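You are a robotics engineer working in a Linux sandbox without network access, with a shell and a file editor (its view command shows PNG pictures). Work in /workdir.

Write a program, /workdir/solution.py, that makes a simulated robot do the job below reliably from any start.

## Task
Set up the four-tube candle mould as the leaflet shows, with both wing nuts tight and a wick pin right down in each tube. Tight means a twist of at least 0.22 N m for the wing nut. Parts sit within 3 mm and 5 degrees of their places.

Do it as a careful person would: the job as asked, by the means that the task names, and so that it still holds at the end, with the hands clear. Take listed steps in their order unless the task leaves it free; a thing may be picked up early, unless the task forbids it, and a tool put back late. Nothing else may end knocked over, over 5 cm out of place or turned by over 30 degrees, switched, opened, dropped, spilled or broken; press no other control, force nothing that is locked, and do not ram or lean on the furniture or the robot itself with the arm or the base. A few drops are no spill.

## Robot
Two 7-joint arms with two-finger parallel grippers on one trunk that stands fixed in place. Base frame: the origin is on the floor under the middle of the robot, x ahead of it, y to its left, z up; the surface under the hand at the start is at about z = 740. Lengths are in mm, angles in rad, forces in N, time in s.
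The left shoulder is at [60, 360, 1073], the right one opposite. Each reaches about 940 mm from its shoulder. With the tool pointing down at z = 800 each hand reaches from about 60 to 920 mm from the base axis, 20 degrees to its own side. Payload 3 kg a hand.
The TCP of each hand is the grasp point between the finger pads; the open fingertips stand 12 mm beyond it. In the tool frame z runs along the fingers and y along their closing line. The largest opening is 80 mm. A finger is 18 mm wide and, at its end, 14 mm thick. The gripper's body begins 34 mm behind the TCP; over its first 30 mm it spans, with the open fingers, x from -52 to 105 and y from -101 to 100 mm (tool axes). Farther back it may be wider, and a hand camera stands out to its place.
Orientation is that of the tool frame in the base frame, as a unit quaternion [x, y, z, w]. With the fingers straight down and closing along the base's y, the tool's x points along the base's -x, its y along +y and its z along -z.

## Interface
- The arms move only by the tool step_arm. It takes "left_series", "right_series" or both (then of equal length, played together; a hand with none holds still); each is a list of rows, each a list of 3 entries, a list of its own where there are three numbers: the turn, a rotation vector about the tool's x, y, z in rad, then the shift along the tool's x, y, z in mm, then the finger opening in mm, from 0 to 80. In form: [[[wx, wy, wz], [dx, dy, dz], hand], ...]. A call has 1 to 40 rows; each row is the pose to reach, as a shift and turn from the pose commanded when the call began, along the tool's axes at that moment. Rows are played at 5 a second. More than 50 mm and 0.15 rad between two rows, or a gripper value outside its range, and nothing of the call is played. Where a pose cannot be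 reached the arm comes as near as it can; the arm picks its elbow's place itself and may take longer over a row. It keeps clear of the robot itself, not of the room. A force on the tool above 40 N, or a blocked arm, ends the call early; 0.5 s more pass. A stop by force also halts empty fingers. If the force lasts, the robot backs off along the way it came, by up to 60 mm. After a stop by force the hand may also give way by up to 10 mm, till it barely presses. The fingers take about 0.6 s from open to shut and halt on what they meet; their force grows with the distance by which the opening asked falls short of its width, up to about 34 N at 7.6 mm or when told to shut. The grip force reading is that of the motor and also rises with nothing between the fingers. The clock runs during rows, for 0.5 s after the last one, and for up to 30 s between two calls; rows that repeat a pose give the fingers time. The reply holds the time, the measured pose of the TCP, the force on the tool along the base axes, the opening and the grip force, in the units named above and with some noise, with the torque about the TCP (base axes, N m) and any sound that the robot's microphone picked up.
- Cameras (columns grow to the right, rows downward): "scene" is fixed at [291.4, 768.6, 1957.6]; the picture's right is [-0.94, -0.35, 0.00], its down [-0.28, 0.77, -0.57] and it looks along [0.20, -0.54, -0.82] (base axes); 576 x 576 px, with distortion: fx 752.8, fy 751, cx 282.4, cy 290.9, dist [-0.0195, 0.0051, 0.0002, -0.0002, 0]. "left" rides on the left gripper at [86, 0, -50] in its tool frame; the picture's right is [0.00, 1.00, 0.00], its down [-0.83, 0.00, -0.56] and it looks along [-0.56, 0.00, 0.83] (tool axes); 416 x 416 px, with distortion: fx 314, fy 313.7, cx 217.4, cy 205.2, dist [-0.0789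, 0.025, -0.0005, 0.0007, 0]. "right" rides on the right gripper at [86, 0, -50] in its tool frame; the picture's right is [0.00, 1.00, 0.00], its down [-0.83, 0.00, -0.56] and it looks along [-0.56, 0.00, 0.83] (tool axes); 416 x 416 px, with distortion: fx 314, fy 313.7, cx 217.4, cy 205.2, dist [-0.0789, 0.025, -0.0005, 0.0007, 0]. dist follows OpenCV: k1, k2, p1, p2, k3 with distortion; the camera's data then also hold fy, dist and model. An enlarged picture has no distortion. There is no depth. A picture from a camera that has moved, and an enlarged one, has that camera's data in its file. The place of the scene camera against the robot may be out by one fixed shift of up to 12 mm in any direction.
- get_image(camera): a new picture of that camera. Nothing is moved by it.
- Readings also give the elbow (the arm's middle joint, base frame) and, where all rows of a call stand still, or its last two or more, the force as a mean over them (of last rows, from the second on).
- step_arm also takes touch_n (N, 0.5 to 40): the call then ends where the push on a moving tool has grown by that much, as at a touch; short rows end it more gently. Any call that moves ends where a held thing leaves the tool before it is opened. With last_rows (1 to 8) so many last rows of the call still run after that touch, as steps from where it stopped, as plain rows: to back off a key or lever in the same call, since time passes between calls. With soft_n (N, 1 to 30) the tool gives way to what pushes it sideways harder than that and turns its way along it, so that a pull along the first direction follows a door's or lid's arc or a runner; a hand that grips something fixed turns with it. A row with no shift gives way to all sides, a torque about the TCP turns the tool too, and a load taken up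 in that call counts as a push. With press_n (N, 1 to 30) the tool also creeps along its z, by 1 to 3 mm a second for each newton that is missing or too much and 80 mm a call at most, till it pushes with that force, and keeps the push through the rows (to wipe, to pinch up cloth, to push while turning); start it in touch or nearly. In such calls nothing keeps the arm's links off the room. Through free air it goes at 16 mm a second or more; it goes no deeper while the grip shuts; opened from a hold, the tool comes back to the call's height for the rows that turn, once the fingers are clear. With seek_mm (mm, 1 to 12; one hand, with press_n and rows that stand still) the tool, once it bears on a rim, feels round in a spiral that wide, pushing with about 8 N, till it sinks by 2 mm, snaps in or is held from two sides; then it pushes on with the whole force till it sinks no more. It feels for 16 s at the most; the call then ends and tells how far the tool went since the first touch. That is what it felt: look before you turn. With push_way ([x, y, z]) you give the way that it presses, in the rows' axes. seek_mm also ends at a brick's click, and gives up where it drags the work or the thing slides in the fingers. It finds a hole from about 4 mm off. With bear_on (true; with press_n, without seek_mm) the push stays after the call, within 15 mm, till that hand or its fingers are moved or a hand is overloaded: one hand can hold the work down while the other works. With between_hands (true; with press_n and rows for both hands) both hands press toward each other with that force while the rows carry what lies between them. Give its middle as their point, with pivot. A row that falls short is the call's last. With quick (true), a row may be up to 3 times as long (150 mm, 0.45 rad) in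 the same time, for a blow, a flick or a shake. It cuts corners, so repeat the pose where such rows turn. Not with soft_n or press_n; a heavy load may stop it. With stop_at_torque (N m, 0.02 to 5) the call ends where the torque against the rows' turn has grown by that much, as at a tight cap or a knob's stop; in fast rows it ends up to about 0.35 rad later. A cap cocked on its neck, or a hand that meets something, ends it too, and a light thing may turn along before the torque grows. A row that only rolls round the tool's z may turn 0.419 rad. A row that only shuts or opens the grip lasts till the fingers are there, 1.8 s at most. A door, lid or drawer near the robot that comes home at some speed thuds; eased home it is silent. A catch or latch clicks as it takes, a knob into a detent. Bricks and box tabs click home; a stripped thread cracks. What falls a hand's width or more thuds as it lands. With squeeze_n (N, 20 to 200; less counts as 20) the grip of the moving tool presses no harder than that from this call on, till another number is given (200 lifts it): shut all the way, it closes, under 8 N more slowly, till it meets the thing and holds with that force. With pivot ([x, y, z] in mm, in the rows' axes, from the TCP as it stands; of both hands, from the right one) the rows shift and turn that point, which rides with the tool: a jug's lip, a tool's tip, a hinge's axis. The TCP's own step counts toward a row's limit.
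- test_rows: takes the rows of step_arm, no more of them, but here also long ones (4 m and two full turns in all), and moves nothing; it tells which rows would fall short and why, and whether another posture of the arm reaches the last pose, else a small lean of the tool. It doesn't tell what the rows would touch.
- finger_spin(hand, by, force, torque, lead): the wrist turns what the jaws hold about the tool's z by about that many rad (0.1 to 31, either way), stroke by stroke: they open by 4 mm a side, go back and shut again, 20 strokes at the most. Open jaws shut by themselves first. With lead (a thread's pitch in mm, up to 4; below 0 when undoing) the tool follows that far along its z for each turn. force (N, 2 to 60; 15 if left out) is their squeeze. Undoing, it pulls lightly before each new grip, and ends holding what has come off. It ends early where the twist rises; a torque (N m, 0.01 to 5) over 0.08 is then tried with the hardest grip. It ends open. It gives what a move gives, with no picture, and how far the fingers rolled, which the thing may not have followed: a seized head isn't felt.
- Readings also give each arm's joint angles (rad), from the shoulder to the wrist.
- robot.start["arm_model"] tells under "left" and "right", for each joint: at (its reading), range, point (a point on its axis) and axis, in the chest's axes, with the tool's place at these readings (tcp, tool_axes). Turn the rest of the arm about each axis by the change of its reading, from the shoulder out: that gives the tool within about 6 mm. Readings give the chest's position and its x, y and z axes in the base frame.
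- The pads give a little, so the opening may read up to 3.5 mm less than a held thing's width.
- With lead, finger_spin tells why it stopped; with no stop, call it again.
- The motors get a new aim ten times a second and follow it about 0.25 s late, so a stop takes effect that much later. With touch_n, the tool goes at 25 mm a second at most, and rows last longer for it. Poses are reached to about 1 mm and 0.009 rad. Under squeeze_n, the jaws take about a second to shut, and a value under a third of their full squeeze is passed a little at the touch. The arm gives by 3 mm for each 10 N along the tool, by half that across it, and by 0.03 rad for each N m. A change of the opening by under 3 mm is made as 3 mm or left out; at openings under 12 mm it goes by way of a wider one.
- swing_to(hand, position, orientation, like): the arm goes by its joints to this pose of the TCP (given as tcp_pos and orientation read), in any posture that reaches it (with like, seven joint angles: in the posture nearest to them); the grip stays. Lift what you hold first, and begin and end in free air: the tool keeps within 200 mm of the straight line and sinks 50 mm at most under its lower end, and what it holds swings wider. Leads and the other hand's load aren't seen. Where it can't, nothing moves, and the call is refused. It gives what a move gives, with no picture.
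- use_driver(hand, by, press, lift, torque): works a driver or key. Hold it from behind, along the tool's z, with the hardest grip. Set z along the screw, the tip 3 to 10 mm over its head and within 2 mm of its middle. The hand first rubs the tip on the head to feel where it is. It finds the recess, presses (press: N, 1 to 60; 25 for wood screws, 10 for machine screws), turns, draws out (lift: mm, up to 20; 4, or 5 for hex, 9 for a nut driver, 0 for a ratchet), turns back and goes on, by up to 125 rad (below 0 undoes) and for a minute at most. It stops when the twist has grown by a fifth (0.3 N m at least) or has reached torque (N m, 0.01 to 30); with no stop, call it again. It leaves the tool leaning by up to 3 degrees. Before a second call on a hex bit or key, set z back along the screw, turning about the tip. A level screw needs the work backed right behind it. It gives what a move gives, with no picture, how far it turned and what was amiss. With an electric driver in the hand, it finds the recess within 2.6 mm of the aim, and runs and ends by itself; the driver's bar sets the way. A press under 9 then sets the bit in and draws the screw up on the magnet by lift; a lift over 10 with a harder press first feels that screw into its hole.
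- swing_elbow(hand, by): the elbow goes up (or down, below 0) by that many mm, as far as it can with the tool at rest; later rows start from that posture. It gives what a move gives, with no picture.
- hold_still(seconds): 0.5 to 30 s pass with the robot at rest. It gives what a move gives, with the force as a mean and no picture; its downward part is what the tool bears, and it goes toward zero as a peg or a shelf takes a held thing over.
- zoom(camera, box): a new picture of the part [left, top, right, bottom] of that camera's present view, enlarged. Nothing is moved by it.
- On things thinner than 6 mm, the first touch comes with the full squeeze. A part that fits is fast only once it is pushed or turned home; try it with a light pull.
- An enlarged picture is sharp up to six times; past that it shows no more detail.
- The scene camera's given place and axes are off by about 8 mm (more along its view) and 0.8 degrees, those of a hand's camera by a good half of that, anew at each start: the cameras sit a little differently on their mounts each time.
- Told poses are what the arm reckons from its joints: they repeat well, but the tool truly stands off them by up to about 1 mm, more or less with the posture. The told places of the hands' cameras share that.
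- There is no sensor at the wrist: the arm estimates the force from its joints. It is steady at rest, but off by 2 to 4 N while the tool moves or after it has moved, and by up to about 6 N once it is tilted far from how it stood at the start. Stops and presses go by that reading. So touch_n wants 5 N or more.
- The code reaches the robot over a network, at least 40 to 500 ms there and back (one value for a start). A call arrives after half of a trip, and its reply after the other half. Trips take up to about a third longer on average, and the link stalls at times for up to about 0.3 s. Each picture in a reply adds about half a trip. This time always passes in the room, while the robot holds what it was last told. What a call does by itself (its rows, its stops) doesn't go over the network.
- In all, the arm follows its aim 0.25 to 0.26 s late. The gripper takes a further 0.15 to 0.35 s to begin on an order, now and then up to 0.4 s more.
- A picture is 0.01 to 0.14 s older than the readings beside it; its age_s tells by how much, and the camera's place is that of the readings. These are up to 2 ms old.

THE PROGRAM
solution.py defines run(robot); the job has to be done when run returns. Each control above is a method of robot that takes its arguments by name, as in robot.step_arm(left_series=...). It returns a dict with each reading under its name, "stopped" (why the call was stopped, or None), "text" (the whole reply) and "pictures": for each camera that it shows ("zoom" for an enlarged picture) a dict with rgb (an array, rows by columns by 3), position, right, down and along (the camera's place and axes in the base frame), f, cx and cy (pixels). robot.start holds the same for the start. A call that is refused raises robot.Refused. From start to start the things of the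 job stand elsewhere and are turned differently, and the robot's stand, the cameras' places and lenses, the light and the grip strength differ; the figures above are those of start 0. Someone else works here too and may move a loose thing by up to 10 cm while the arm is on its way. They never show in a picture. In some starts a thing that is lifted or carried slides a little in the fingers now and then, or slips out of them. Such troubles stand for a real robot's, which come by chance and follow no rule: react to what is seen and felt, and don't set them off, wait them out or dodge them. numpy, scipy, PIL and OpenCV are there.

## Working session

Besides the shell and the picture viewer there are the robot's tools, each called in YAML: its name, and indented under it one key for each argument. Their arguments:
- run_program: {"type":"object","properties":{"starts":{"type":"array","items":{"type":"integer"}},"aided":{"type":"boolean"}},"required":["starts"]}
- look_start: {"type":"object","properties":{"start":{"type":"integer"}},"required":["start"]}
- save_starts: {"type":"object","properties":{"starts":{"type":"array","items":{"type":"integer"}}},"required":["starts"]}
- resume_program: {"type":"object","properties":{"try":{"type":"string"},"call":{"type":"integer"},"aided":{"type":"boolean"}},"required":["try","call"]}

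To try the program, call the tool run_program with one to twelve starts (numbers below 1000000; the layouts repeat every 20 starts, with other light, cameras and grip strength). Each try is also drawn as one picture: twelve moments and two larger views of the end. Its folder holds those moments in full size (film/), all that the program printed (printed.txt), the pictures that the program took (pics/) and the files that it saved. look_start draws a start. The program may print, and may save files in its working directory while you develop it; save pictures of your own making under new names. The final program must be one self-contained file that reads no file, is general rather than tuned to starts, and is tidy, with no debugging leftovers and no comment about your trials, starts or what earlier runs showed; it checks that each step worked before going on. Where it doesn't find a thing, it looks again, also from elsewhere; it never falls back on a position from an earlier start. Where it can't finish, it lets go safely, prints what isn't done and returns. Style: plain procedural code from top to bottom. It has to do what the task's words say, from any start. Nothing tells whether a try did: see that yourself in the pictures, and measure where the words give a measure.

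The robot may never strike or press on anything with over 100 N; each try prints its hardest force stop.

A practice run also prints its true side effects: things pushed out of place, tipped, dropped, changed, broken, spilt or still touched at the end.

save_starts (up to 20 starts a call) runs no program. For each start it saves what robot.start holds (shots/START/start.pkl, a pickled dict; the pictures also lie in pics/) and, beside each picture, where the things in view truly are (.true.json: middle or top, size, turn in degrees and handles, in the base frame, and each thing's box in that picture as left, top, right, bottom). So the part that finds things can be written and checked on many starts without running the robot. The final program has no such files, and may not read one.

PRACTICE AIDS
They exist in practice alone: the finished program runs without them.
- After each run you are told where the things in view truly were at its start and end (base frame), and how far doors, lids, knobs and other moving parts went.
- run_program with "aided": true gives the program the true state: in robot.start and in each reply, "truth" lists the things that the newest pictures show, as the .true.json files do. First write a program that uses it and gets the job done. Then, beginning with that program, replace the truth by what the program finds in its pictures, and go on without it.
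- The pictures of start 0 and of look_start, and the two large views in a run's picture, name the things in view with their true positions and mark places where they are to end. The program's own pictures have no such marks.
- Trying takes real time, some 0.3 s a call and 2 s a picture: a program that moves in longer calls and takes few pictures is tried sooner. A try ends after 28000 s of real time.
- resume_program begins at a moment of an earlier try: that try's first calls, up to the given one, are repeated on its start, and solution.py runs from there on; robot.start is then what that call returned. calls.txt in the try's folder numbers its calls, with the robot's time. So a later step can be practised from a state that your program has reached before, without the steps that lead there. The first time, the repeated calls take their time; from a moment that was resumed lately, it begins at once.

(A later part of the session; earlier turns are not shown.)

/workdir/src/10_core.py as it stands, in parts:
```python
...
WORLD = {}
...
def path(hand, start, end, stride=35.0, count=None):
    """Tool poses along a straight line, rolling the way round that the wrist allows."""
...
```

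```bash
cd /workdir && cat dev/collect.py && cat dev/ba1.py && cat dev/meas.py && cat dev/mont.py && cat layouts.txt | head -80
```

```text
import pickle,time
def run(robot):
    wake(robot); t0=time.time()
    out=dict(truth=robot.start['truth'],views=[],close=[],start={k:v for k,v in robot.start.items() if k!='pictures'})
    plan=[((520,0),430,0,32),((720,0),480,0,5),((520,0),430,-90,20),((540,0),430,-170,25),((520,0),430,60,15)]
    for (x,_),d,yaw,pitch in plan:
        T={h:aim([x,{'left':340,'right':-280}[h],TRAY],d,yaw*SIDE[h],pitch) for h in HANDS}
        P={h:path(h,ARM[h]['pose'],T[h]) for h in HANDS}
        st=play(robot,{h:P[h]+P[h][-1:]*2 for h in HANDS})
        for h in HANDS: out['views'].append(picture(robot,h))
    tr=robot.start['truth']
    f=[t for t in tr if t['name']=='mould frame'][0]['centre']
    for h in HANDS:
        T=aim([560,40,TRAY],470,-20*SIDE[h],15)
        move(robot,h,T,rest=2); out['views'].append(picture(robot,h))
        if h=='left':
            for nm in ('tip former','mould tube'):
                t=[t for t in tr if t['name']==nm][0]; c=np.array(t['centre'])
                for yaw,pitch in ((0,30),(-70,0)):
                    T=aim(c+[0,0,t['size'][2]/2],290 if nm=='tip former' else 220,yaw,pitch); move(robot,h,T,rest=2)
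                    v=close_up(robot,h,[c-np.array(t['size'])*.6,c+np.array(t['size'])*.6]); v['thing']=t; out['close'].append(v)
            T=pose([450,400,1080],tool_down(0)); move(robot,h,T,rest=2)
            if abs(f[0]-499)<2 and abs(f[1]+13)<2:
                def rep(tag): print(tag,np.round(ARM[h]['pose'][:3,3]-T[:3,3],2),np.round(1000*Rotation.from_matrix(ARM[h]['pose'][:3,:3]@T[:3,:3].T).as_rotvec()))
                def raw(rows,tag,**k): note(robot.step_arm(left_series=[[list(w),list(d),80] for w,d in rows],**k)); rep(tag)
                Z=(0,0,0); rep('start')
                for k in range(3): raw([(Z,Z)]*2,'zero')
                note(robot.hold_still(seconds=2)); rep('hold')
                for k in range(4): raw([(Z,(0,0,.2))]*2,'z.2')
                for k in range(4): raw([(Z,(0,.5,0))]*2,'y.5')
                for k in range(5): raw([(Z,(0,0,2))]*2,'z2')
                for k in range(4): raw([(Z,(0,0,5)),(Z,(0,0,10)),(Z,(0,0,10))],'z10')
                for k in range(4): raw([(Z,(0,0,j)) for j in range(1,6)],'z5touch',touch_n=6)
    pickle.dump(out,open('survey.pkl','wb')); print('real',time.time()-t0)
import pickle,numpy as np,cv2,sys
from scipy.spatial.transform import Rotation as Rot
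from scipy.optimize import least_squares
np.set_printoptions(precision=3,suppress=True,linewidth=200)
def mk(c,x=np.zeros(10),d=np.zeros(6)):
    R0=np.array([c['right'],c['down'],c['along']]).T
    u,_,vt=np.linalg.svd(R0); R0=u@vt
    R=Rot.from_rotvec(d[3:]/300).as_matrix()@R0@Rot.from_rotvec(x[3:6]/300).as_matrix()
    k=1+x[6]/300; 
    o=dict(c); o.update(P=c['position']+R0@x[:3]+d[:3],Rc=R,fx=c['f']*k,fyy=c.get('fy',c['f'])*k,cxx=c['cx']-.5+x[7],cyy=c['cy']-.5+x[8],D=np.array(c.get('dist',np.zeros(5)),float)+np.array([x[9]/100,0,0,0,0]))
    return o
def proj(c,P):
    d=(np.asarray(P,float)-c['P'])@c['Rc']; x=d[...,0]/d[...,2]; y=d[...,1]/d[...,2]
    k1,k2,p1,p2,k3=c['D']; r2=x*x+y*y; k=1+k1*r2+k2*r2*r2
    x,y=x*k+2*p1*x*y+p2*(r2+2*x*x),y*k+p1*(r2+2*y*y)+2*p2*x*y
    return np.stack([c['cxx']+c['fx']*x,c['cyy']+c['fyy']*y],-1)
def ray(c,u):
    K=np.array([[c['fx'],0,c['cxx']],[0,c['fyy'],c['cyy']],[0,0,1]])
    n=cv2.undistortPoints(np.asarray(u,float).reshape(-1,1,2),K,c['D']).reshape(-1,2)
    d=np.c_[n,np.ones(len(n))]@c['Rc'].T
    return d/np.linalg.norm(d,axis=1,keepdims=True)
def ortho(c,x0,y0,n,s,z,m=None):
    X,Y=np.meshgrid(x0+s*np.arange(n),y0+s*np.arange(m or n)); u=proj(c,np.stack([X,Y,X*0+z],-1)).astype(np.float32)
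    return cv2.remap(c['rgb'],u[...,0],u[...,1],cv2.INTER_CUBIC),u
def tracks(V,x,C,z,srch):
    cs=[mk(c,x) for c in V]; n=560; x0,y0=C[0]-280,C[1]-280
    O=[ortho(c,x0,y0,n,1,z) for c in cs]
    G=[cv2.cvtColor(o[0],cv2.COLOR_RGB2GRAY).astype(np.float32) for o in O]
    G=[cv2.GaussianBlur(g,(0,0),1)-cv2.GaussianBlur(g,(0,0),5) for g in G]
    M=[((o[1]>4).all(-1)&(o[1][...,0]<411)&(o[1][...,1]<300)).astype(np.uint8) for o in O]
    M=[cv2.erode(m,np.ones((25,25),np.uint8),borderValue=0) for m in M]
    g=np.clip(G[0],-8,8)
    pts=cv2.goodFeaturesToTrack(g,500,0.02,12,mask=M[0],blockSize=7).reshape(-1,2).astype(int)
    T=[];h=10
    for a,b in pts:
        if min(a,b)<h+srch+1 or max(a,b)>n-h-srch-2: continue
        t=G[0][b-h:b+h+1,a-h:a+h+1]; obs={0:proj(cs[0],[x0+a,y0+b,z])}
        for j in range(1,len(V)):
            if not M[j][b,a]: continue
            r=cv2.matchTemplate(G[j][b-h-srch:b+h+srch+1,a-h-srch:a+h+srch+1],t,cv2.TM_CCOEFF_NORMED)
            _,mx,_,(i,k)=cv2.minMaxLoc(r)
            if mx<0.85 or min(i,k)==0 or max(i,k)==2*srch: continue
            w=r[k-1:k+2,i-1:i+2]; gx=(w[1,2]-w[1,0])/2; gy=(w[2,1]-w[0,1])/2
            H=np.array([[w[1,2]+w[1,0]-2*w[1,1],(w[2,2]+w[0,0]-w[0,2]-w[2,0])/4],[0,w[2,1]+w[0,1]-2*w[1,1]]]);H[1,0]=H[0,1]
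            if np.linalg.eigvalsh(H)[1]>-0.04: continue
            dx,dy=-np.linalg.solve(H,[gx,gy])
            obs[j]=proj(cs[j],[x0+a+i-srch+dx,y0+b+k-srch+dy,z])
        if len(obs)>=3: T.append(obs)
    return T
def resid(V,T,x,D=None,ret=False):
    nV=len(V); U=np.full((len(T),nV,2),200.); W=np.zeros((len(T),nV))
    for i,o in enumerate(T):
        for j,u in o.items(): U[i,j]=u; W[i,j]=1
    def f(x,D=None,ret=False):
        cs=[mk(c,x,np.zeros(6) if D is None else D[j]) for j,c in enumerate(V)]
        d=np.stack([ray(c,U[:,j]) for j,c in enumerate(cs)],1); P=np.array([c['P'] for c in cs])
        A=(np.eye(3)-d[...,None]*d[...,None,:])*W[...,None,None]
        X=np.linalg.solve(A.sum(1),np.einsum('ijkl,jl->ik',A,P)[...,None])[...,0]
        e=np.stack([proj(c,X) for c in cs],1)-U
        return (X,e,W) if ret else e[W>0].ravel()
    return f
if __name__=='__main__':
    L=pickle.load(open('runs/005_start4/geo4.pkl','rb'))
    V=[c for c in L if 'dist' in c and c['tag']=='tray']
    x=np.zeros(10)
    for srch in (20,4):
        T=tracks(V,x,[470,-250],744,srch); print(len(T),np.mean([len(t) for t in T]))
        f=resid(V,T,x)
        s=least_squares(lambda p:f(np.r_[p,np.zeros(4)]),x[:6],loss='cauchy',f_scale=.5); x=np.r_[s.x,np.zeros(4)]
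        print(x,np.median(abs(s.fun)))
    X,e,W=f(x,ret=True); print(np.histogram(X[:,2],np.arange(736,750,.5)))
    print((e*W[...,None]).sum(0)/W.sum(0)[:,None])
    s=least_squares(f,x,loss='cauchy',f_scale=.5); print('intr',s.x,np.median(abs(s.fun)))
    nV=len(V)
    for nm,k in (('6',6),('10',10)):
        def g(p):
            D=p[k:].reshape(nV,6); xx=np.r_[p[:k],np.zeros(10-k)]
            return np.r_[f(xx,D),(D*[1,1,1,1,1,1]).ravel()*0.3]
        s=least_squares(g,np.r_[x[:k],np.zeros(nV*6)],loss='soft_l1',f_scale=.2); print(nm,s.x[:k],np.median(abs(s.fun)))
        D=s.x[k:].reshape(nV,6); xx=np.r_[s.x[:k],np.zeros(10-k)]
        X,e,W=f(xx,D,ret=True); print(np.histogram(X[:,2],np.arange(736,750,.5))[0])
        print(D)
import sys; sys.path.insert(0,'dev')
from ba1 import *
from scipy.optimize import minimize
L=pickle.load(open('runs/005_start4/geo4.pkl','rb'))
X=np.r_[-4.819,-1.052,10.381,3.082,1.263,0.514,0.,0.,0.,0.]
def V(tag,zoom=True): return [mk(c,X) for c in L if c['tag']==tag and c['hand']=='right' and (('dist' not in c)==zoom)]
def tile(ims,cols,out='tmp/a.png'):
    h=max(i.shape[0] for i in ims); w=max(i.shape[1] for i in ims); rows=(len(ims)+cols-1)//cols
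    M=np.zeros((h*rows,w*cols,3),np.uint8)
    for j,i in enumerate(ims): M[(j//cols)*h:(j//cols)*h+i.shape[0],(j%cols)*w:(j%cols)*w+i.shape[1]]=i
    cv2.imwrite(out,M[...,::-1])
def plane(c,O,e1,e2,r1,r2,s,grid=10):
    a=np.arange(r1[0],r1[1],s); b=np.arange(r2[0],r2[1],s); A,B=np.meshgrid(a,b)
    u=proj(c,np.array(O)+A[...,None]*np.array(e1)+B[...,None]*np.array(e2)).astype(np.float32)
    im=cv2.remap(c['rgb'],u[...,0],u[...,1],cv2.INTER_CUBIC)
    for v in np.arange(np.ceil(r1[0]/grid)*grid,r1[1],grid):
        i=int(round((v-r1[0])/s)); cv2.line(im,(i,0),(i,8),(255,255,0)); cv2.putText(im,'%g'%v,(i-8,20),0,.35,(255,255,0))
        for w in np.arange(np.ceil(r2[0]/grid)*grid,r2[1],grid): cv2.circle(im,(i,int(round((w-r2[0])/s))),1,(255,0,255),-1)
    for v in np.arange(np.ceil(r2[0]/grid)*grid,r2[1],grid):
        i=int(round((v-r2[0])/s)); cv2.line(im,(0,i),(8,i),(255,255,0)); cv2.putText(im,'%g'%v,(10,i+4),0,.35,(255,255,0))
    return im
def tri(cs,us):
    A=np.zeros((3,3));b=np.zeros(3)
    for c,u in zip(cs,us):
        d=ray(c,u)[0]; M=np.eye(3)-np.outer(d,d); A+=M; b+=M@c['P']
    return np.linalg.solve(A,b)
def prep(c,s=0.8):
    if ('g',s) not in c: c[('g',s)]=cv2.GaussianBlur(c['rgb'].astype(np.float32),(0,0),s)
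    return c[('g',s)]
from scipy.ndimage import map_coordinates
def samp(im,u): return np.stack([map_coordinates(im[...,k],[u[...,1],u[...,0]],order=1,mode='nearest') for k in range(3)],-1)
def escore(c,P,T,s=0.8):
    u=proj(c,P); t=proj(c,P+T*0.1)-u; t/=np.linalg.norm(t,axis=-1,keepdims=True)+1e-9; n=t[...,::-1]*[1,-1]
    im=prep(c,s); g=np.linalg.norm(samp(im,u+n*.7)-samp(im,u-n*.7),axis=-1)
    ok=((u>1)&(u<414)).all(-1)
    return np.sqrt(g+1)*ok
def circ(x,y,z,r,n=90):
    a=np.arange(n)*2*np.pi/n
    return np.c_[x+r*np.cos(a),y+r*np.sin(a),z+0*a],np.c_[-np.sin(a),np.cos(a),0*a]
def fitc(cs,p0,ss=(2,0.8)):
    p=np.array(p0,float)
    for s in ss:
        f=lambda p:-sum(escore(c,*circ(*p),s).mean() for c in cs)
        p=minimize(f,p,method='Nelder-Mead',options=dict(initial_simplex=p+np.r_[np.zeros((1,4)),np.eye(4)*0.3],xatol=.01)).x
    return p,-f(p)/len(cs)
def scanrz(cs,x,y,rs,zs,k=6):
    M=np.array([[np.mean([escore(c,*circ(x,y,z,r,60)).mean() for c in cs]) for r in rs] for z in zs])
    from scipy.ndimage import maximum_filter
    I=np.argwhere(M==maximum_filter(M,5)); I=sorted(I,key=lambda i:-M[tuple(i)])[:k]
    for i,j in I: print('   z %.2f r %.2f score %.2f'%(zs[i],rs[j],M[i,j]))
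import sys,glob
from PIL import Image, ImageDraw
def mont(fs,out,cols=3,sz=None):
    ims=[Image.open(f).convert('RGB') for f in fs]
    w=sz or max(i.size[0] for i in ims); rows=(len(ims)+cols-1)//cols
    M=Image.new('RGB',(w*cols,w*rows))
    for j,(f,i) in enumerate(zip(fs,ims)):
        s=w/max(i.size); i=i.resize((int(i.size[0]*s),int(i.size[1]*s)),Image.LANCZOS)
        ImageDraw.Draw(i).text((2,2),f.split('/')[-1],fill=(255,255,0))
        M.paste(i,((j%cols)*w,(j//cols)*w))
    M.save(out)
if __name__=='__main__':
    run=glob.glob('runs/%s*'%sys.argv[1])[0]; cols=int(sys.argv[2]); sz=int(sys.argv[3])
    fs=[]
    for n in sys.argv[4:]:
        if '-' in n: a,b=map(int,n.split('-')); ns=range(a,b+1)
        else: ns=[int(n)]
        for k in ns: fs+=sorted(glob.glob('%s/pics/%03d_*.png'%(run,k)))
    mont(fs,'tmp/a.png',cols,sz)
=== start 0 [554.3, 299.8, 1000.7] [580.4, -225.0, 1012.7] [-0.1, -0.1, 1072.8] cam [ 291.4  768.6 1957.6] 753
   mould frame [576, 27, 821] [280.0, 85.0, 163.0] yaw -157.0 tilt 0 [740.0, 903.0] 
   mould tube [567, 380, 799] [34.0, 34.0, 110.0] yaw -89.0 tilt 0 [744.0, 854.0] 
   mould tube [569, 295, 799] [34.0, 34.0, 110.0] yaw -89.0 tilt 0 [744.0, 854.0] 
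   mould tube [655, 418, 799] [34.0, 34.0, 110.0] yaw -22.0 tilt 0 [744.0, 854.0] 
   mould tube [659, 321, 799] [34.0, 34.0, 110.0] yaw 61.0 tilt 0 [744.0, 854.0] 
   pouring trough [555, -210, 756] [276.0, 56.0, 25.0] yaw 1.0 tilt 0 [744.0, 769.0] 
   spacer [592, -303, 752] [18.0, 18.0, 17.0] yaw -43.0 tilt 0 [744.0, 761.0] 
   spacer [676, -296, 752] [18.0, 18.0, 17.0] yaw 17.0 tilt 0 [744.0, 761.0] 
   tip former [427, 377, 759] [40.0, 40.0, 30.0] yaw -89.0 tilt 0 [744.0, 774.0] 
   tip former [429, 292, 759] [40.0, 40.0, 30.0] yaw -89.0 tilt 0 [744.0, 774.0] 
   tip former [509, 376, 759] [40.0, 40.0, 30.0] yaw -62.0 tilt 0 [744.0, 774.0] 
   tip former [514, 305, 759] [40.0, 40.0, 30.0] yaw -4.0 tilt 0 [744.0, 774.0] 
   wick pin [500, -358, 826] [38.0, 13.0, 153.0] yaw -89.0 tilt 1 [749.0, 903.0] 
   wick pin [552, -357, 826] [38.0, 13.0, 153.0] yaw -89.0 tilt 1 [749.0, 903.0] 
   wick pin [603, -355, 826] [38.0, 13.0, 153.0] yaw -89.0 tilt 1 [749.0, 903.0] 
   wick pin [782, -234, 744] [38.0, 13.0, 153.0] yaw 38.0 tilt 88 [735.0, 754.0] 
=== start 1 [498.9, 259.6, 1026.6] [612.8, -202.5, 1016.6] [0.1, -0.1, 1073.1] cam [ 277.   295.5 1832.9] 528
   mould frame [603, 121, 821] [280.0, 85.0, 163.0] yaw 32.0 tilt 0 [740.0, 903.0] 
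   mould tube [565, 405, 799] [34.0, 34.0, 110.0] yaw -137.0 tilt 0 [744.0, 854.0] 
   mould tube [569, 345, 799] [34.0, 34.0, 110.0] yaw -88.0 tilt 0 [744.0, 854.0] 
   mould tube [635, 433, 799] [34.0, 34.0, 110.0] yaw -88.0 tilt 0 [744.0, 854.0] 
   mould tube [639, 348, 799] [34.0, 34.0, 110.0] yaw -88.0 tilt 0 [744.0, 854.0] 
   pouring trough [556, -159, 756] [276.0, 56.0, 25.0] yaw 1.0 tilt 0 [744.0, 769.0] 
   spacer [578, -218, 752] [18.0, 18.0, 17.0] yaw 127.0 tilt 0 [744.0, 761.0] 
   spacer [625, -223, 752] [18.0, 18.0, 17.0] yaw 111.0 tilt 0 [744.0, 761.0] 
   tip former [425, 425, 759] [40.0, 40.0, 30.0] yaw -88.0 tilt 0 [744.0, 774.0] 
   tip former [427, 299, 759] [40.0, 40.0, 30.0] yaw -109.0 tilt 0 [744.0, 774.0] 
   tip former [496, 483, 759] [40.0, 40.0, 30.0] yaw 69.0 tilt 0 [744.0, 774.0] 
   tip former [723, 425, 755] [40.0, 40.0, 30.0] yaw -159.0 tilt 0 [740.0, 770.0] 
   wick pin [500, -305, 826] [38.0, 13.0, 153.0] yaw -89.0 tilt 1 [749.0, 903.0] 
   wick pin [552, -305, 826] [38.0, 13.0, 153.0] yaw -89.0 tilt 1 [749.0, 903.0] 
   wick pin [604, -303, 826] [38.0, 13.0, 153.0] yaw -89.0 tilt 1 [749.0, 903.0] 
   wick pin [697, -309, 767] [38.0, 13.0, 153.0] yaw -8.0 tilt 106 [737.0, 797.0] 
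=== start 2 [513.4, 164.3, 1036.1] [546.7, -253.2, 1074.0] [-0.1, 0.1, 1073.1] cam [  21.1 -115.7 1817.1] 596
   mould frame [475, 0, 821] [280.0, 85.0, 163.0] yaw 174.0 tilt 0 [740.0, 903.0] 
   mould tube [471, 312, 799] [34.0, 34.0, 110.0] yaw -68.0 tilt 0 [744.0, 854.0] 
   mould tube [489, 225, 799] [34.0, 34.0, 110.0] yaw -79.0 tilt 0 [744.0, 854.0] 
   mould tube [553, 325, 799] [34.0, 34.0, 110.0] yaw -90.0 tilt 0 [744.0, 854.0] 
   mould tube [553, 240, 799] [34.0, 34.0, 110.0] yaw -90.0 tilt 0 [744.0, 854.0] 
   pouring trough [472, -259, 756] [276.0, 56.0, 25.0] yaw -10.0 tilt 0 [744.0, 769.0] 
   spacer [485, -342, 752] [18.0, 18.0, 17.0] yaw 83.0 tilt 0 [744.0, 761.0] 
   spacer [584, -334, 752] [18.0, 18.0, 17.0] yaw -125.0 tilt 0 [744.0, 761.0] 
   tip former [343, 325, 759] [40.0, 40.0, 30.0] yaw -90.0 tilt 0 [744.0, 774.0] 
   tip former [327, 218, 759] [40.0, 40.0, 30.0] yaw 87.0 tilt 0 [744.0, 774.0] 
   tip former [623, 289, 755] [40.0, 40.0, 30.0] yaw 54.0 tilt 0 [740.0, 770.0] 
   tip former [476, 385, 759] [40.0, 40.0, 30.0] yaw -7.0 tilt 0 [744.0, 774.0] 
   wick pin [392, -394, 826] [38.0, 13.0, 153.0] yaw -100.0 tilt 1 [749.0, 903.0] 
   wick pin [442, -403, 826] [38.0, 13.0, 153.0] yaw -100.0 tilt 1 [749.0, 903.0] 
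   wick pin [493, -410, 826] [38.0, 13.0, 153.0] yaw -100.0 tilt 1 [749.0, 903.0] 
   wick pin [609, -407, 756] [38.0, 13.0, 153.0] yaw 149.0 tilt 98 [733.0, 780.0] 
=== start 3 [589.0, 199.2, 1060.0] [583.2, -251.9, 1088.3] [-0.0, 0.1, 1073.0] cam [ 116.1  776.2 1311. ] 633
   mould frame [556, -10, 821] [280.0, 85.0, 163.0] yaw -79.0 tilt 0 [740.0, 903.0] 
   mould tube [554, 296, 799] [34.0, 34.0, 110.0] yaw -76.0 tilt 0 [744.0, 854.0] 
   mould tube [538, 237, 799] [34.0, 34.0, 110.0] yaw -90.0 tilt 0 [744.0, 854.0] 
   mould tube [610, 340, 799] [34.0, 34.0, 110.0] yaw 83.0 tilt 0 [744.0, 854.0] 
   mould tube [608, 237, 799] [34.0, 34.0, 110.0] yaw -90.0 tilt 0 [744.0, 854.0] 
   pouring trough [503, -257, 756] [276.0, 56.0, 25.0] yaw 0.0 tilt 0 [744.0, 769.0] 
   spacer [533, -351, 752] [18.0, 18.0, 17.0] yaw -93.0 tilt 0 [744.0, 761.0] 
   spacer [556, -308, 752] [18.0, 18.0, 17.0] yaw -4.0 tilt 0 [744.0, 761.0] 
   tip former [397, 321, 759] [40.0, 40.0, 30.0] yaw -90.0 tilt 0 [744.0, 774.0] 
   tip former [411, 213, 759] [40.0, 40.0, 30.0] yaw -60.0 tilt 0 [744.0, 774.0] 
   tip former [479, 352, 759] [40.0, 40.0, 30.0] yaw 93.0 tilt 0 [744.0, 774.0] 
   tip former [686, 220, 755] [40.0, 40.0, 30.0] yaw -43.0 tilt 0 [740.0, 770.0] 
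   wick pin [446, -403, 826] [38.0, 13.0, 153.0] yaw -90.0 tilt 1 [749.0, 903.0] 
   wick pin [498, -404, 826] [38.0, 13.0, 153.0] yaw -90.0 tilt 1 [749.0, 903.0] 
   wick pin [550, -403, 826] [38.0, 13.0, 153.0] yaw -90.0 tilt 1 [749.0, 903.0] 
   wick pin [704, -371, 751] [38.0, 13.0, 153.0] yaw 134.0 tilt 94 [735.0, 767.0] 
=== start 4 [546.2, 280.5, 1084.3] [613.3, -246.3, 1128.9] [0.2, 0.0, 1073.1] cam [  52.9   22.  1767.3] 474
   mould frame [480, 19, 821] [280.0, 85.0, 163.0] yaw -40.0 tilt 0 [740.0, 903.0] 
   mould tube [486, 352, 799] [34.0, 34.0, 110.0] yaw -32.0 tilt 0 [744.0, 854.0] 
   mould tube [475, 292, 799] [34.0, 34.0, 110.0] yaw -88.0 tilt 0 [744.0, 854.0] 
   mould tube [546, 356, 799] [34.0, 34.0, 110.0] yaw -133.0 tilt 0 [744.0, 854.0] 
   mould tube [545, 294, 799] [34.0, 34.0, 110.0] yaw -88.0 tilt 0 [744.0, 854.0] 
   pouring trough [453, -207, 756] [276.0, 56.0, 25.0] yaw 0.0 tilt 0 [744.0, 769.0] 
   spacer [503, -283, 752] [18.0, 18.0, 17.0] yaw -90.0 tilt 0 [744.0, 761.0] 
   spacer [555, -271, 752] [18.0, 18.0, 17.0] yaw 38.0 tilt 0 [744.0, 761.0] 
   tip former [333, 373, 759] [40.0, 40.0, 30.0] yaw -88.0 tilt 0 [744.0, 774.0] 
   tip former [369, 294, 759] [40.0, 40.0, 30.0] yaw -17.0 tilt 0 [744.0, 774.0] 
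   tip former [394, 411, 759] [40.0, 40.0, 30.0] yaw 82.0 tilt 0 [744.0, 774.0] 
```

```bash
cd /workdir && cat > dev/lib.py <<'EOF'
import sys,glob,pickle,time
import numpy as np,cv2
np.set_printoptions(precision=2,suppress=True,linewidth=200)
for _f in sorted(glob.glob('/workdir/src/*.py')): exec(compile(open(_f).read(),_f,'exec'))
def load(s):
    f=glob.glob('/workdir/runs/00[67]_start%d/survey.pkl'%s)[0]
    D=pickle.load(open(f,'rb')); WORLD['arm_model']=D['start']['arm_model']; WORLD['chest']=np.array(D['start']['chest position'])
    return D
def tile(ims,cols,out='/workdir/tmp/a.png',scale=1):
    if scale!=1: ims=[cv2.resize(np.ascontiguousarray(i),None,fx=scale,fy=scale,interpolation=cv2.INTER_AREA if scale<1 else cv2.INTER_CUBIC) for i in ims]
    h=max(i.shape[0] for i in ims); w=max(i.shape[1] for i in ims); rows=(len(ims)+cols-1)//cols
    M=np.zeros((h*rows,w*cols,3),np.uint8)
    for j,i in enumerate(ims):
        if i.ndim==2: i=np.dstack([i]*3)
        M[(j//cols)*h:(j//cols)*h+i.shape[0],(j%cols)*w:(j%cols)*w+i.shape[1]]=i
    cv2.imwrite(out,M[...,::-1])
EOF
python3 - <<'EOF'
import sys; sys.path.insert(0,'dev')
from lib import *
D=load(1)
V=D['views']
tile([v['rgb'] for v in V[0::2]]+[v['rgb'] for v in V[1::2]]+[v['rgb'] for v in D['close']],4)
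for t in D['truth']: print(t)
EOF
```

```text
{'name': 'mould frame', 'centre': [603.0, 121.0, 821.0], 'size': [280.0, 85.0, 163.0], 'yaw': 32.0, 'tilt': 0, 'foot_top_z': [740.0, 903.0]}
{'name': 'tip former', 'centre': [425.0, 425.0, 759.0], 'size': [40.0, 40.0, 30.0], 'yaw': -88.0, 'tilt': 0, 'foot_top_z': [744.0, 774.0]}
{'name': 'mould tube', 'centre': [565.0, 405.0, 799.0], 'size': [34.0, 34.0, 110.0], 'yaw': -137.0, 'tilt': 0, 'foot_top_z': [744.0, 854.0]}
{'name': 'wick pin', 'centre': [500.0, -305.0, 826.0], 'size': [38.0, 13.0, 153.0], 'yaw': -89.0, 'tilt': 1, 'foot_top_z': [749.0, 903.0]}
{'name': 'tip former', 'centre': [427.0, 299.0, 759.0], 'size': [40.0, 40.0, 30.0], 'yaw': -109.0, 'tilt': 0, 'foot_top_z': [744.0, 774.0]}
{'name': 'mould tube', 'centre': [569.0, 345.0, 799.0], 'size': [34.0, 34.0, 110.0], 'yaw': -88.0, 'tilt': 0, 'foot_top_z': [744.0, 854.0]}
{'name': 'wick pin', 'centre': [552.0, -305.0, 826.0], 'size': [38.0, 13.0, 153.0], 'yaw': -89.0, 'tilt': 1, 'foot_top_z': [749.0, 903.0]}
{'name': 'tip former', 'centre': [496.0, 483.0, 759.0], 'size': [40.0, 40.0, 30.0], 'yaw': 69.0, 'tilt': 0, 'foot_top_z': [744.0, 774.0]}
{'name': 'mould tube', 'centre': [635.0, 433.0, 799.0], 'size': [34.0, 34.0, 110.0], 'yaw': -88.0, 'tilt': 0, 'foot_top_z': [744.0, 854.0]}
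{'name': 'wick pin', 'centre': [604.0, -303.0, 826.0], 'size': [38.0, 13.0, 153.0], 'yaw': -89.0, 'tilt': 1, 'foot_top_z': [749.0, 903.0]}
{'name': 'tip former', 'centre': [723.0, 425.0, 755.0], 'size': [40.0, 40.0, 30.0], 'yaw': -159.0, 'tilt': 0, 'foot_top_z': [740.0, 770.0]}
{'name': 'mould tube', 'centre': [639.0, 348.0, 799.0], 'size': [34.0, 34.0, 110.0], 'yaw': -88.0, 'tilt': 0, 'foot_top_z': [744.0, 854.0]}
{'name': 'wick pin', 'centre': [697.0, -309.0, 767.0], 'size': [38.0, 13.0, 153.0], 'yaw': -8.0, 'tilt': 106, 'foot_top_z': [737.0, 797.0]}
{'name': 'pouring trough', 'centre': [556.0, -159.0, 756.0], 'size': [276.0, 56.0, 25.0], 'yaw': 1.0, 'tilt': 0, 'foot_top_z': [744.0, 769.0]}
{'name': 'spacer', 'centre': [578.0, -218.0, 752.0], 'size': [18.0, 18.0, 17.0], 'yaw': 127.0, 'tilt': 0, 'foot_top_z': [744.0, 761.0]}
{'name': 'spacer', 'centre': [625.0, -223.0, 752.0], 'size': [18.0, 18.0, 17.0], 'yaw': 111.0, 'tilt': 0, 'foot_top_z': [744.0, 761.0]}
```

View /workdir/tmp/a.png

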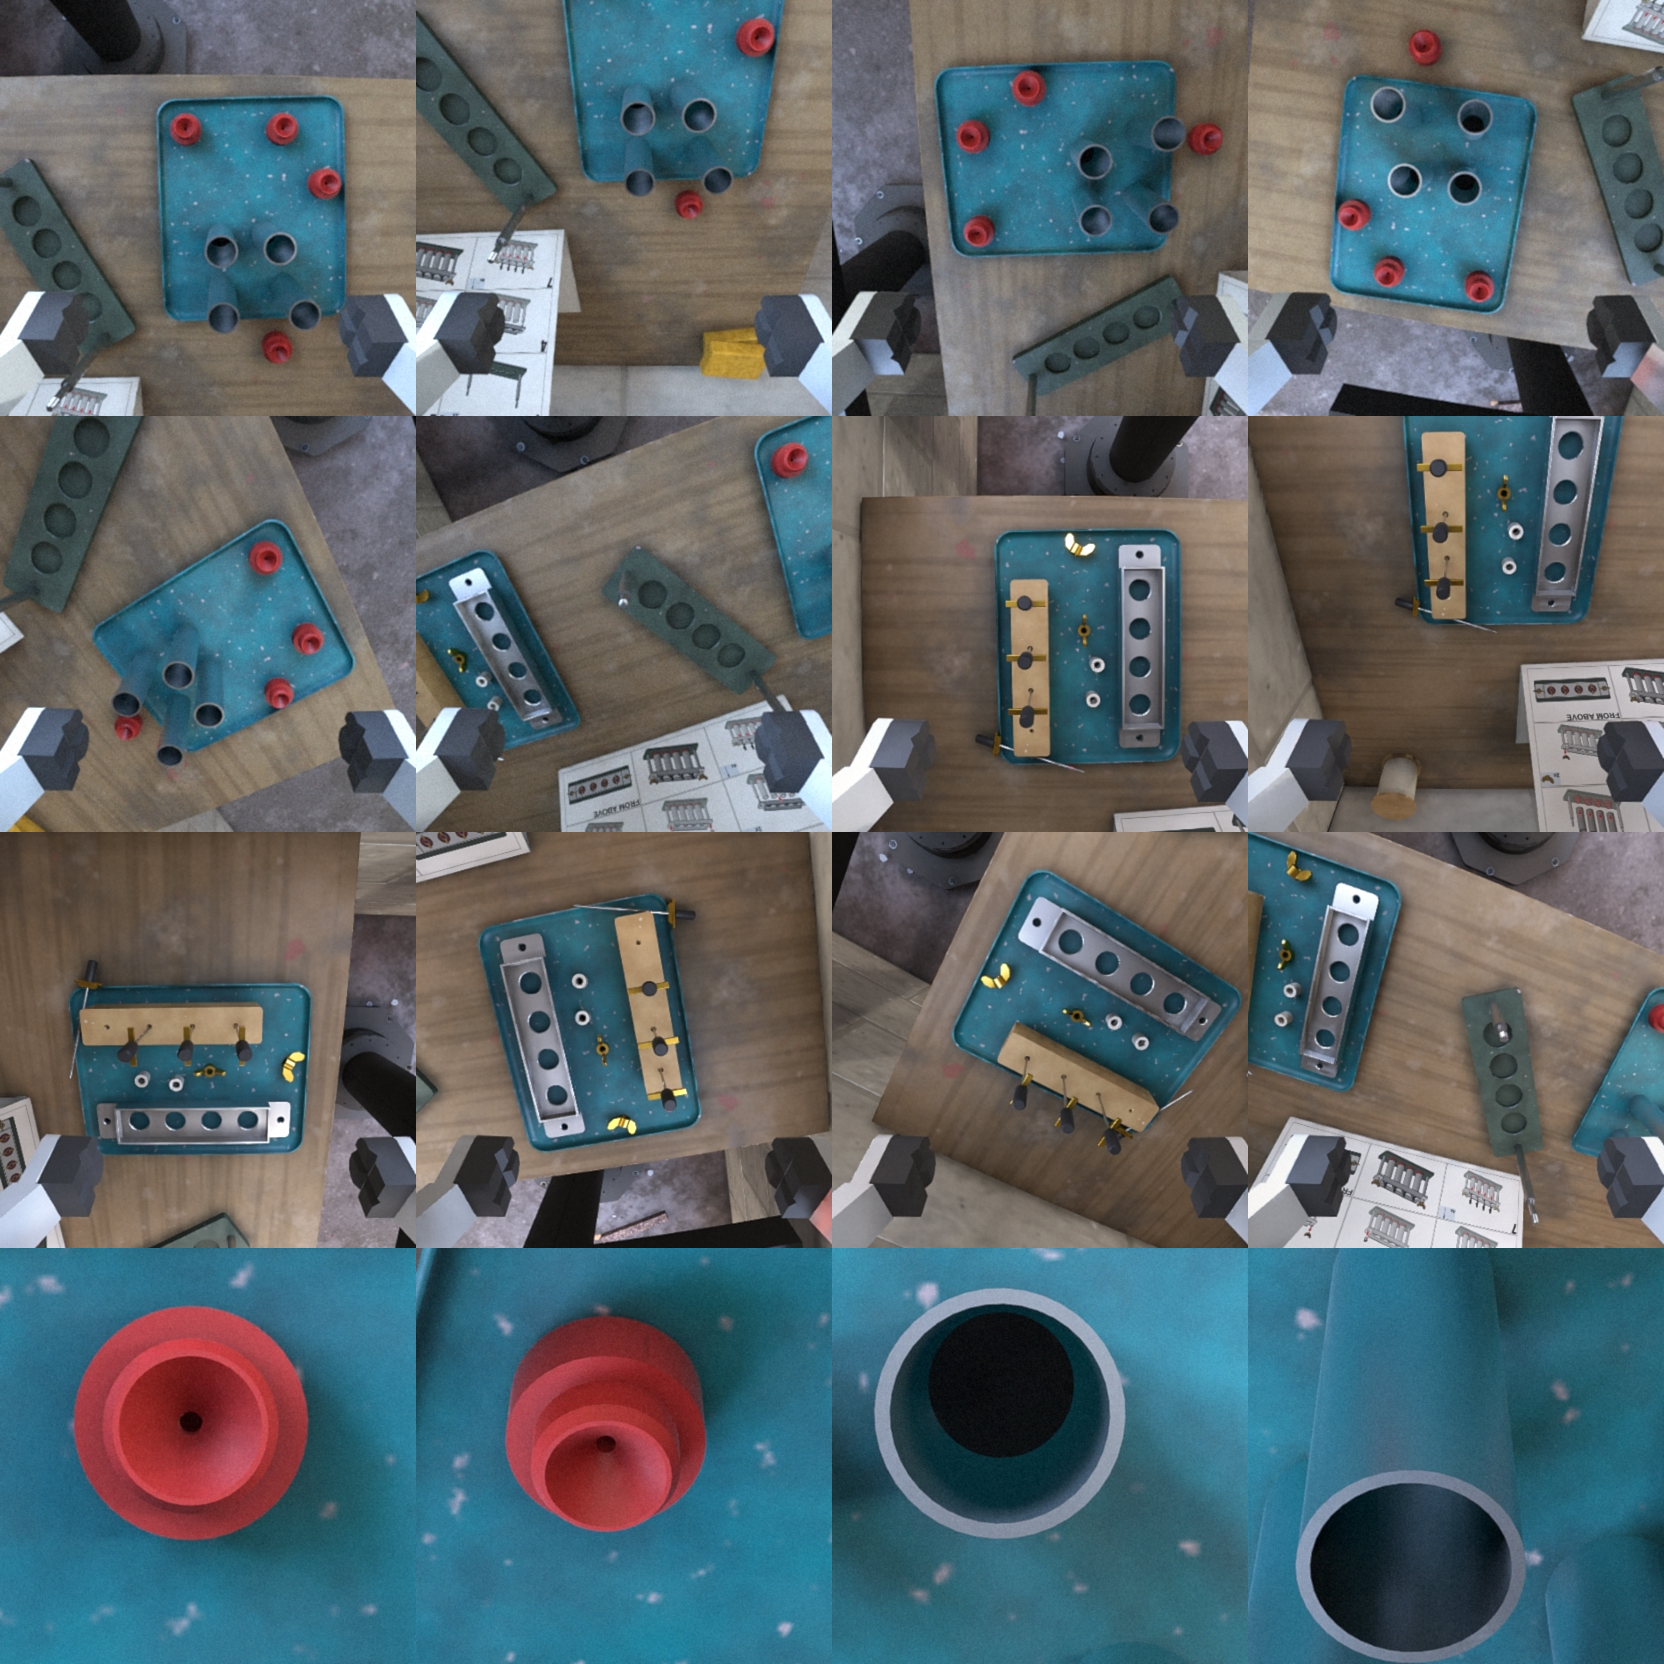

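```bash
cd /workdir && python3 - <<'EOF'
import sys; sys.path.insert(0,'dev')
from lib import *
tile([load(s)['views'][1]['rgb'] for s in range(20)],5,scale=.85)
tile([load(s)['views'][10]['rgb'] for s in range(20)],5,out='tmp/b.png',scale=.85)
EOF
```

```text
(no output)
```

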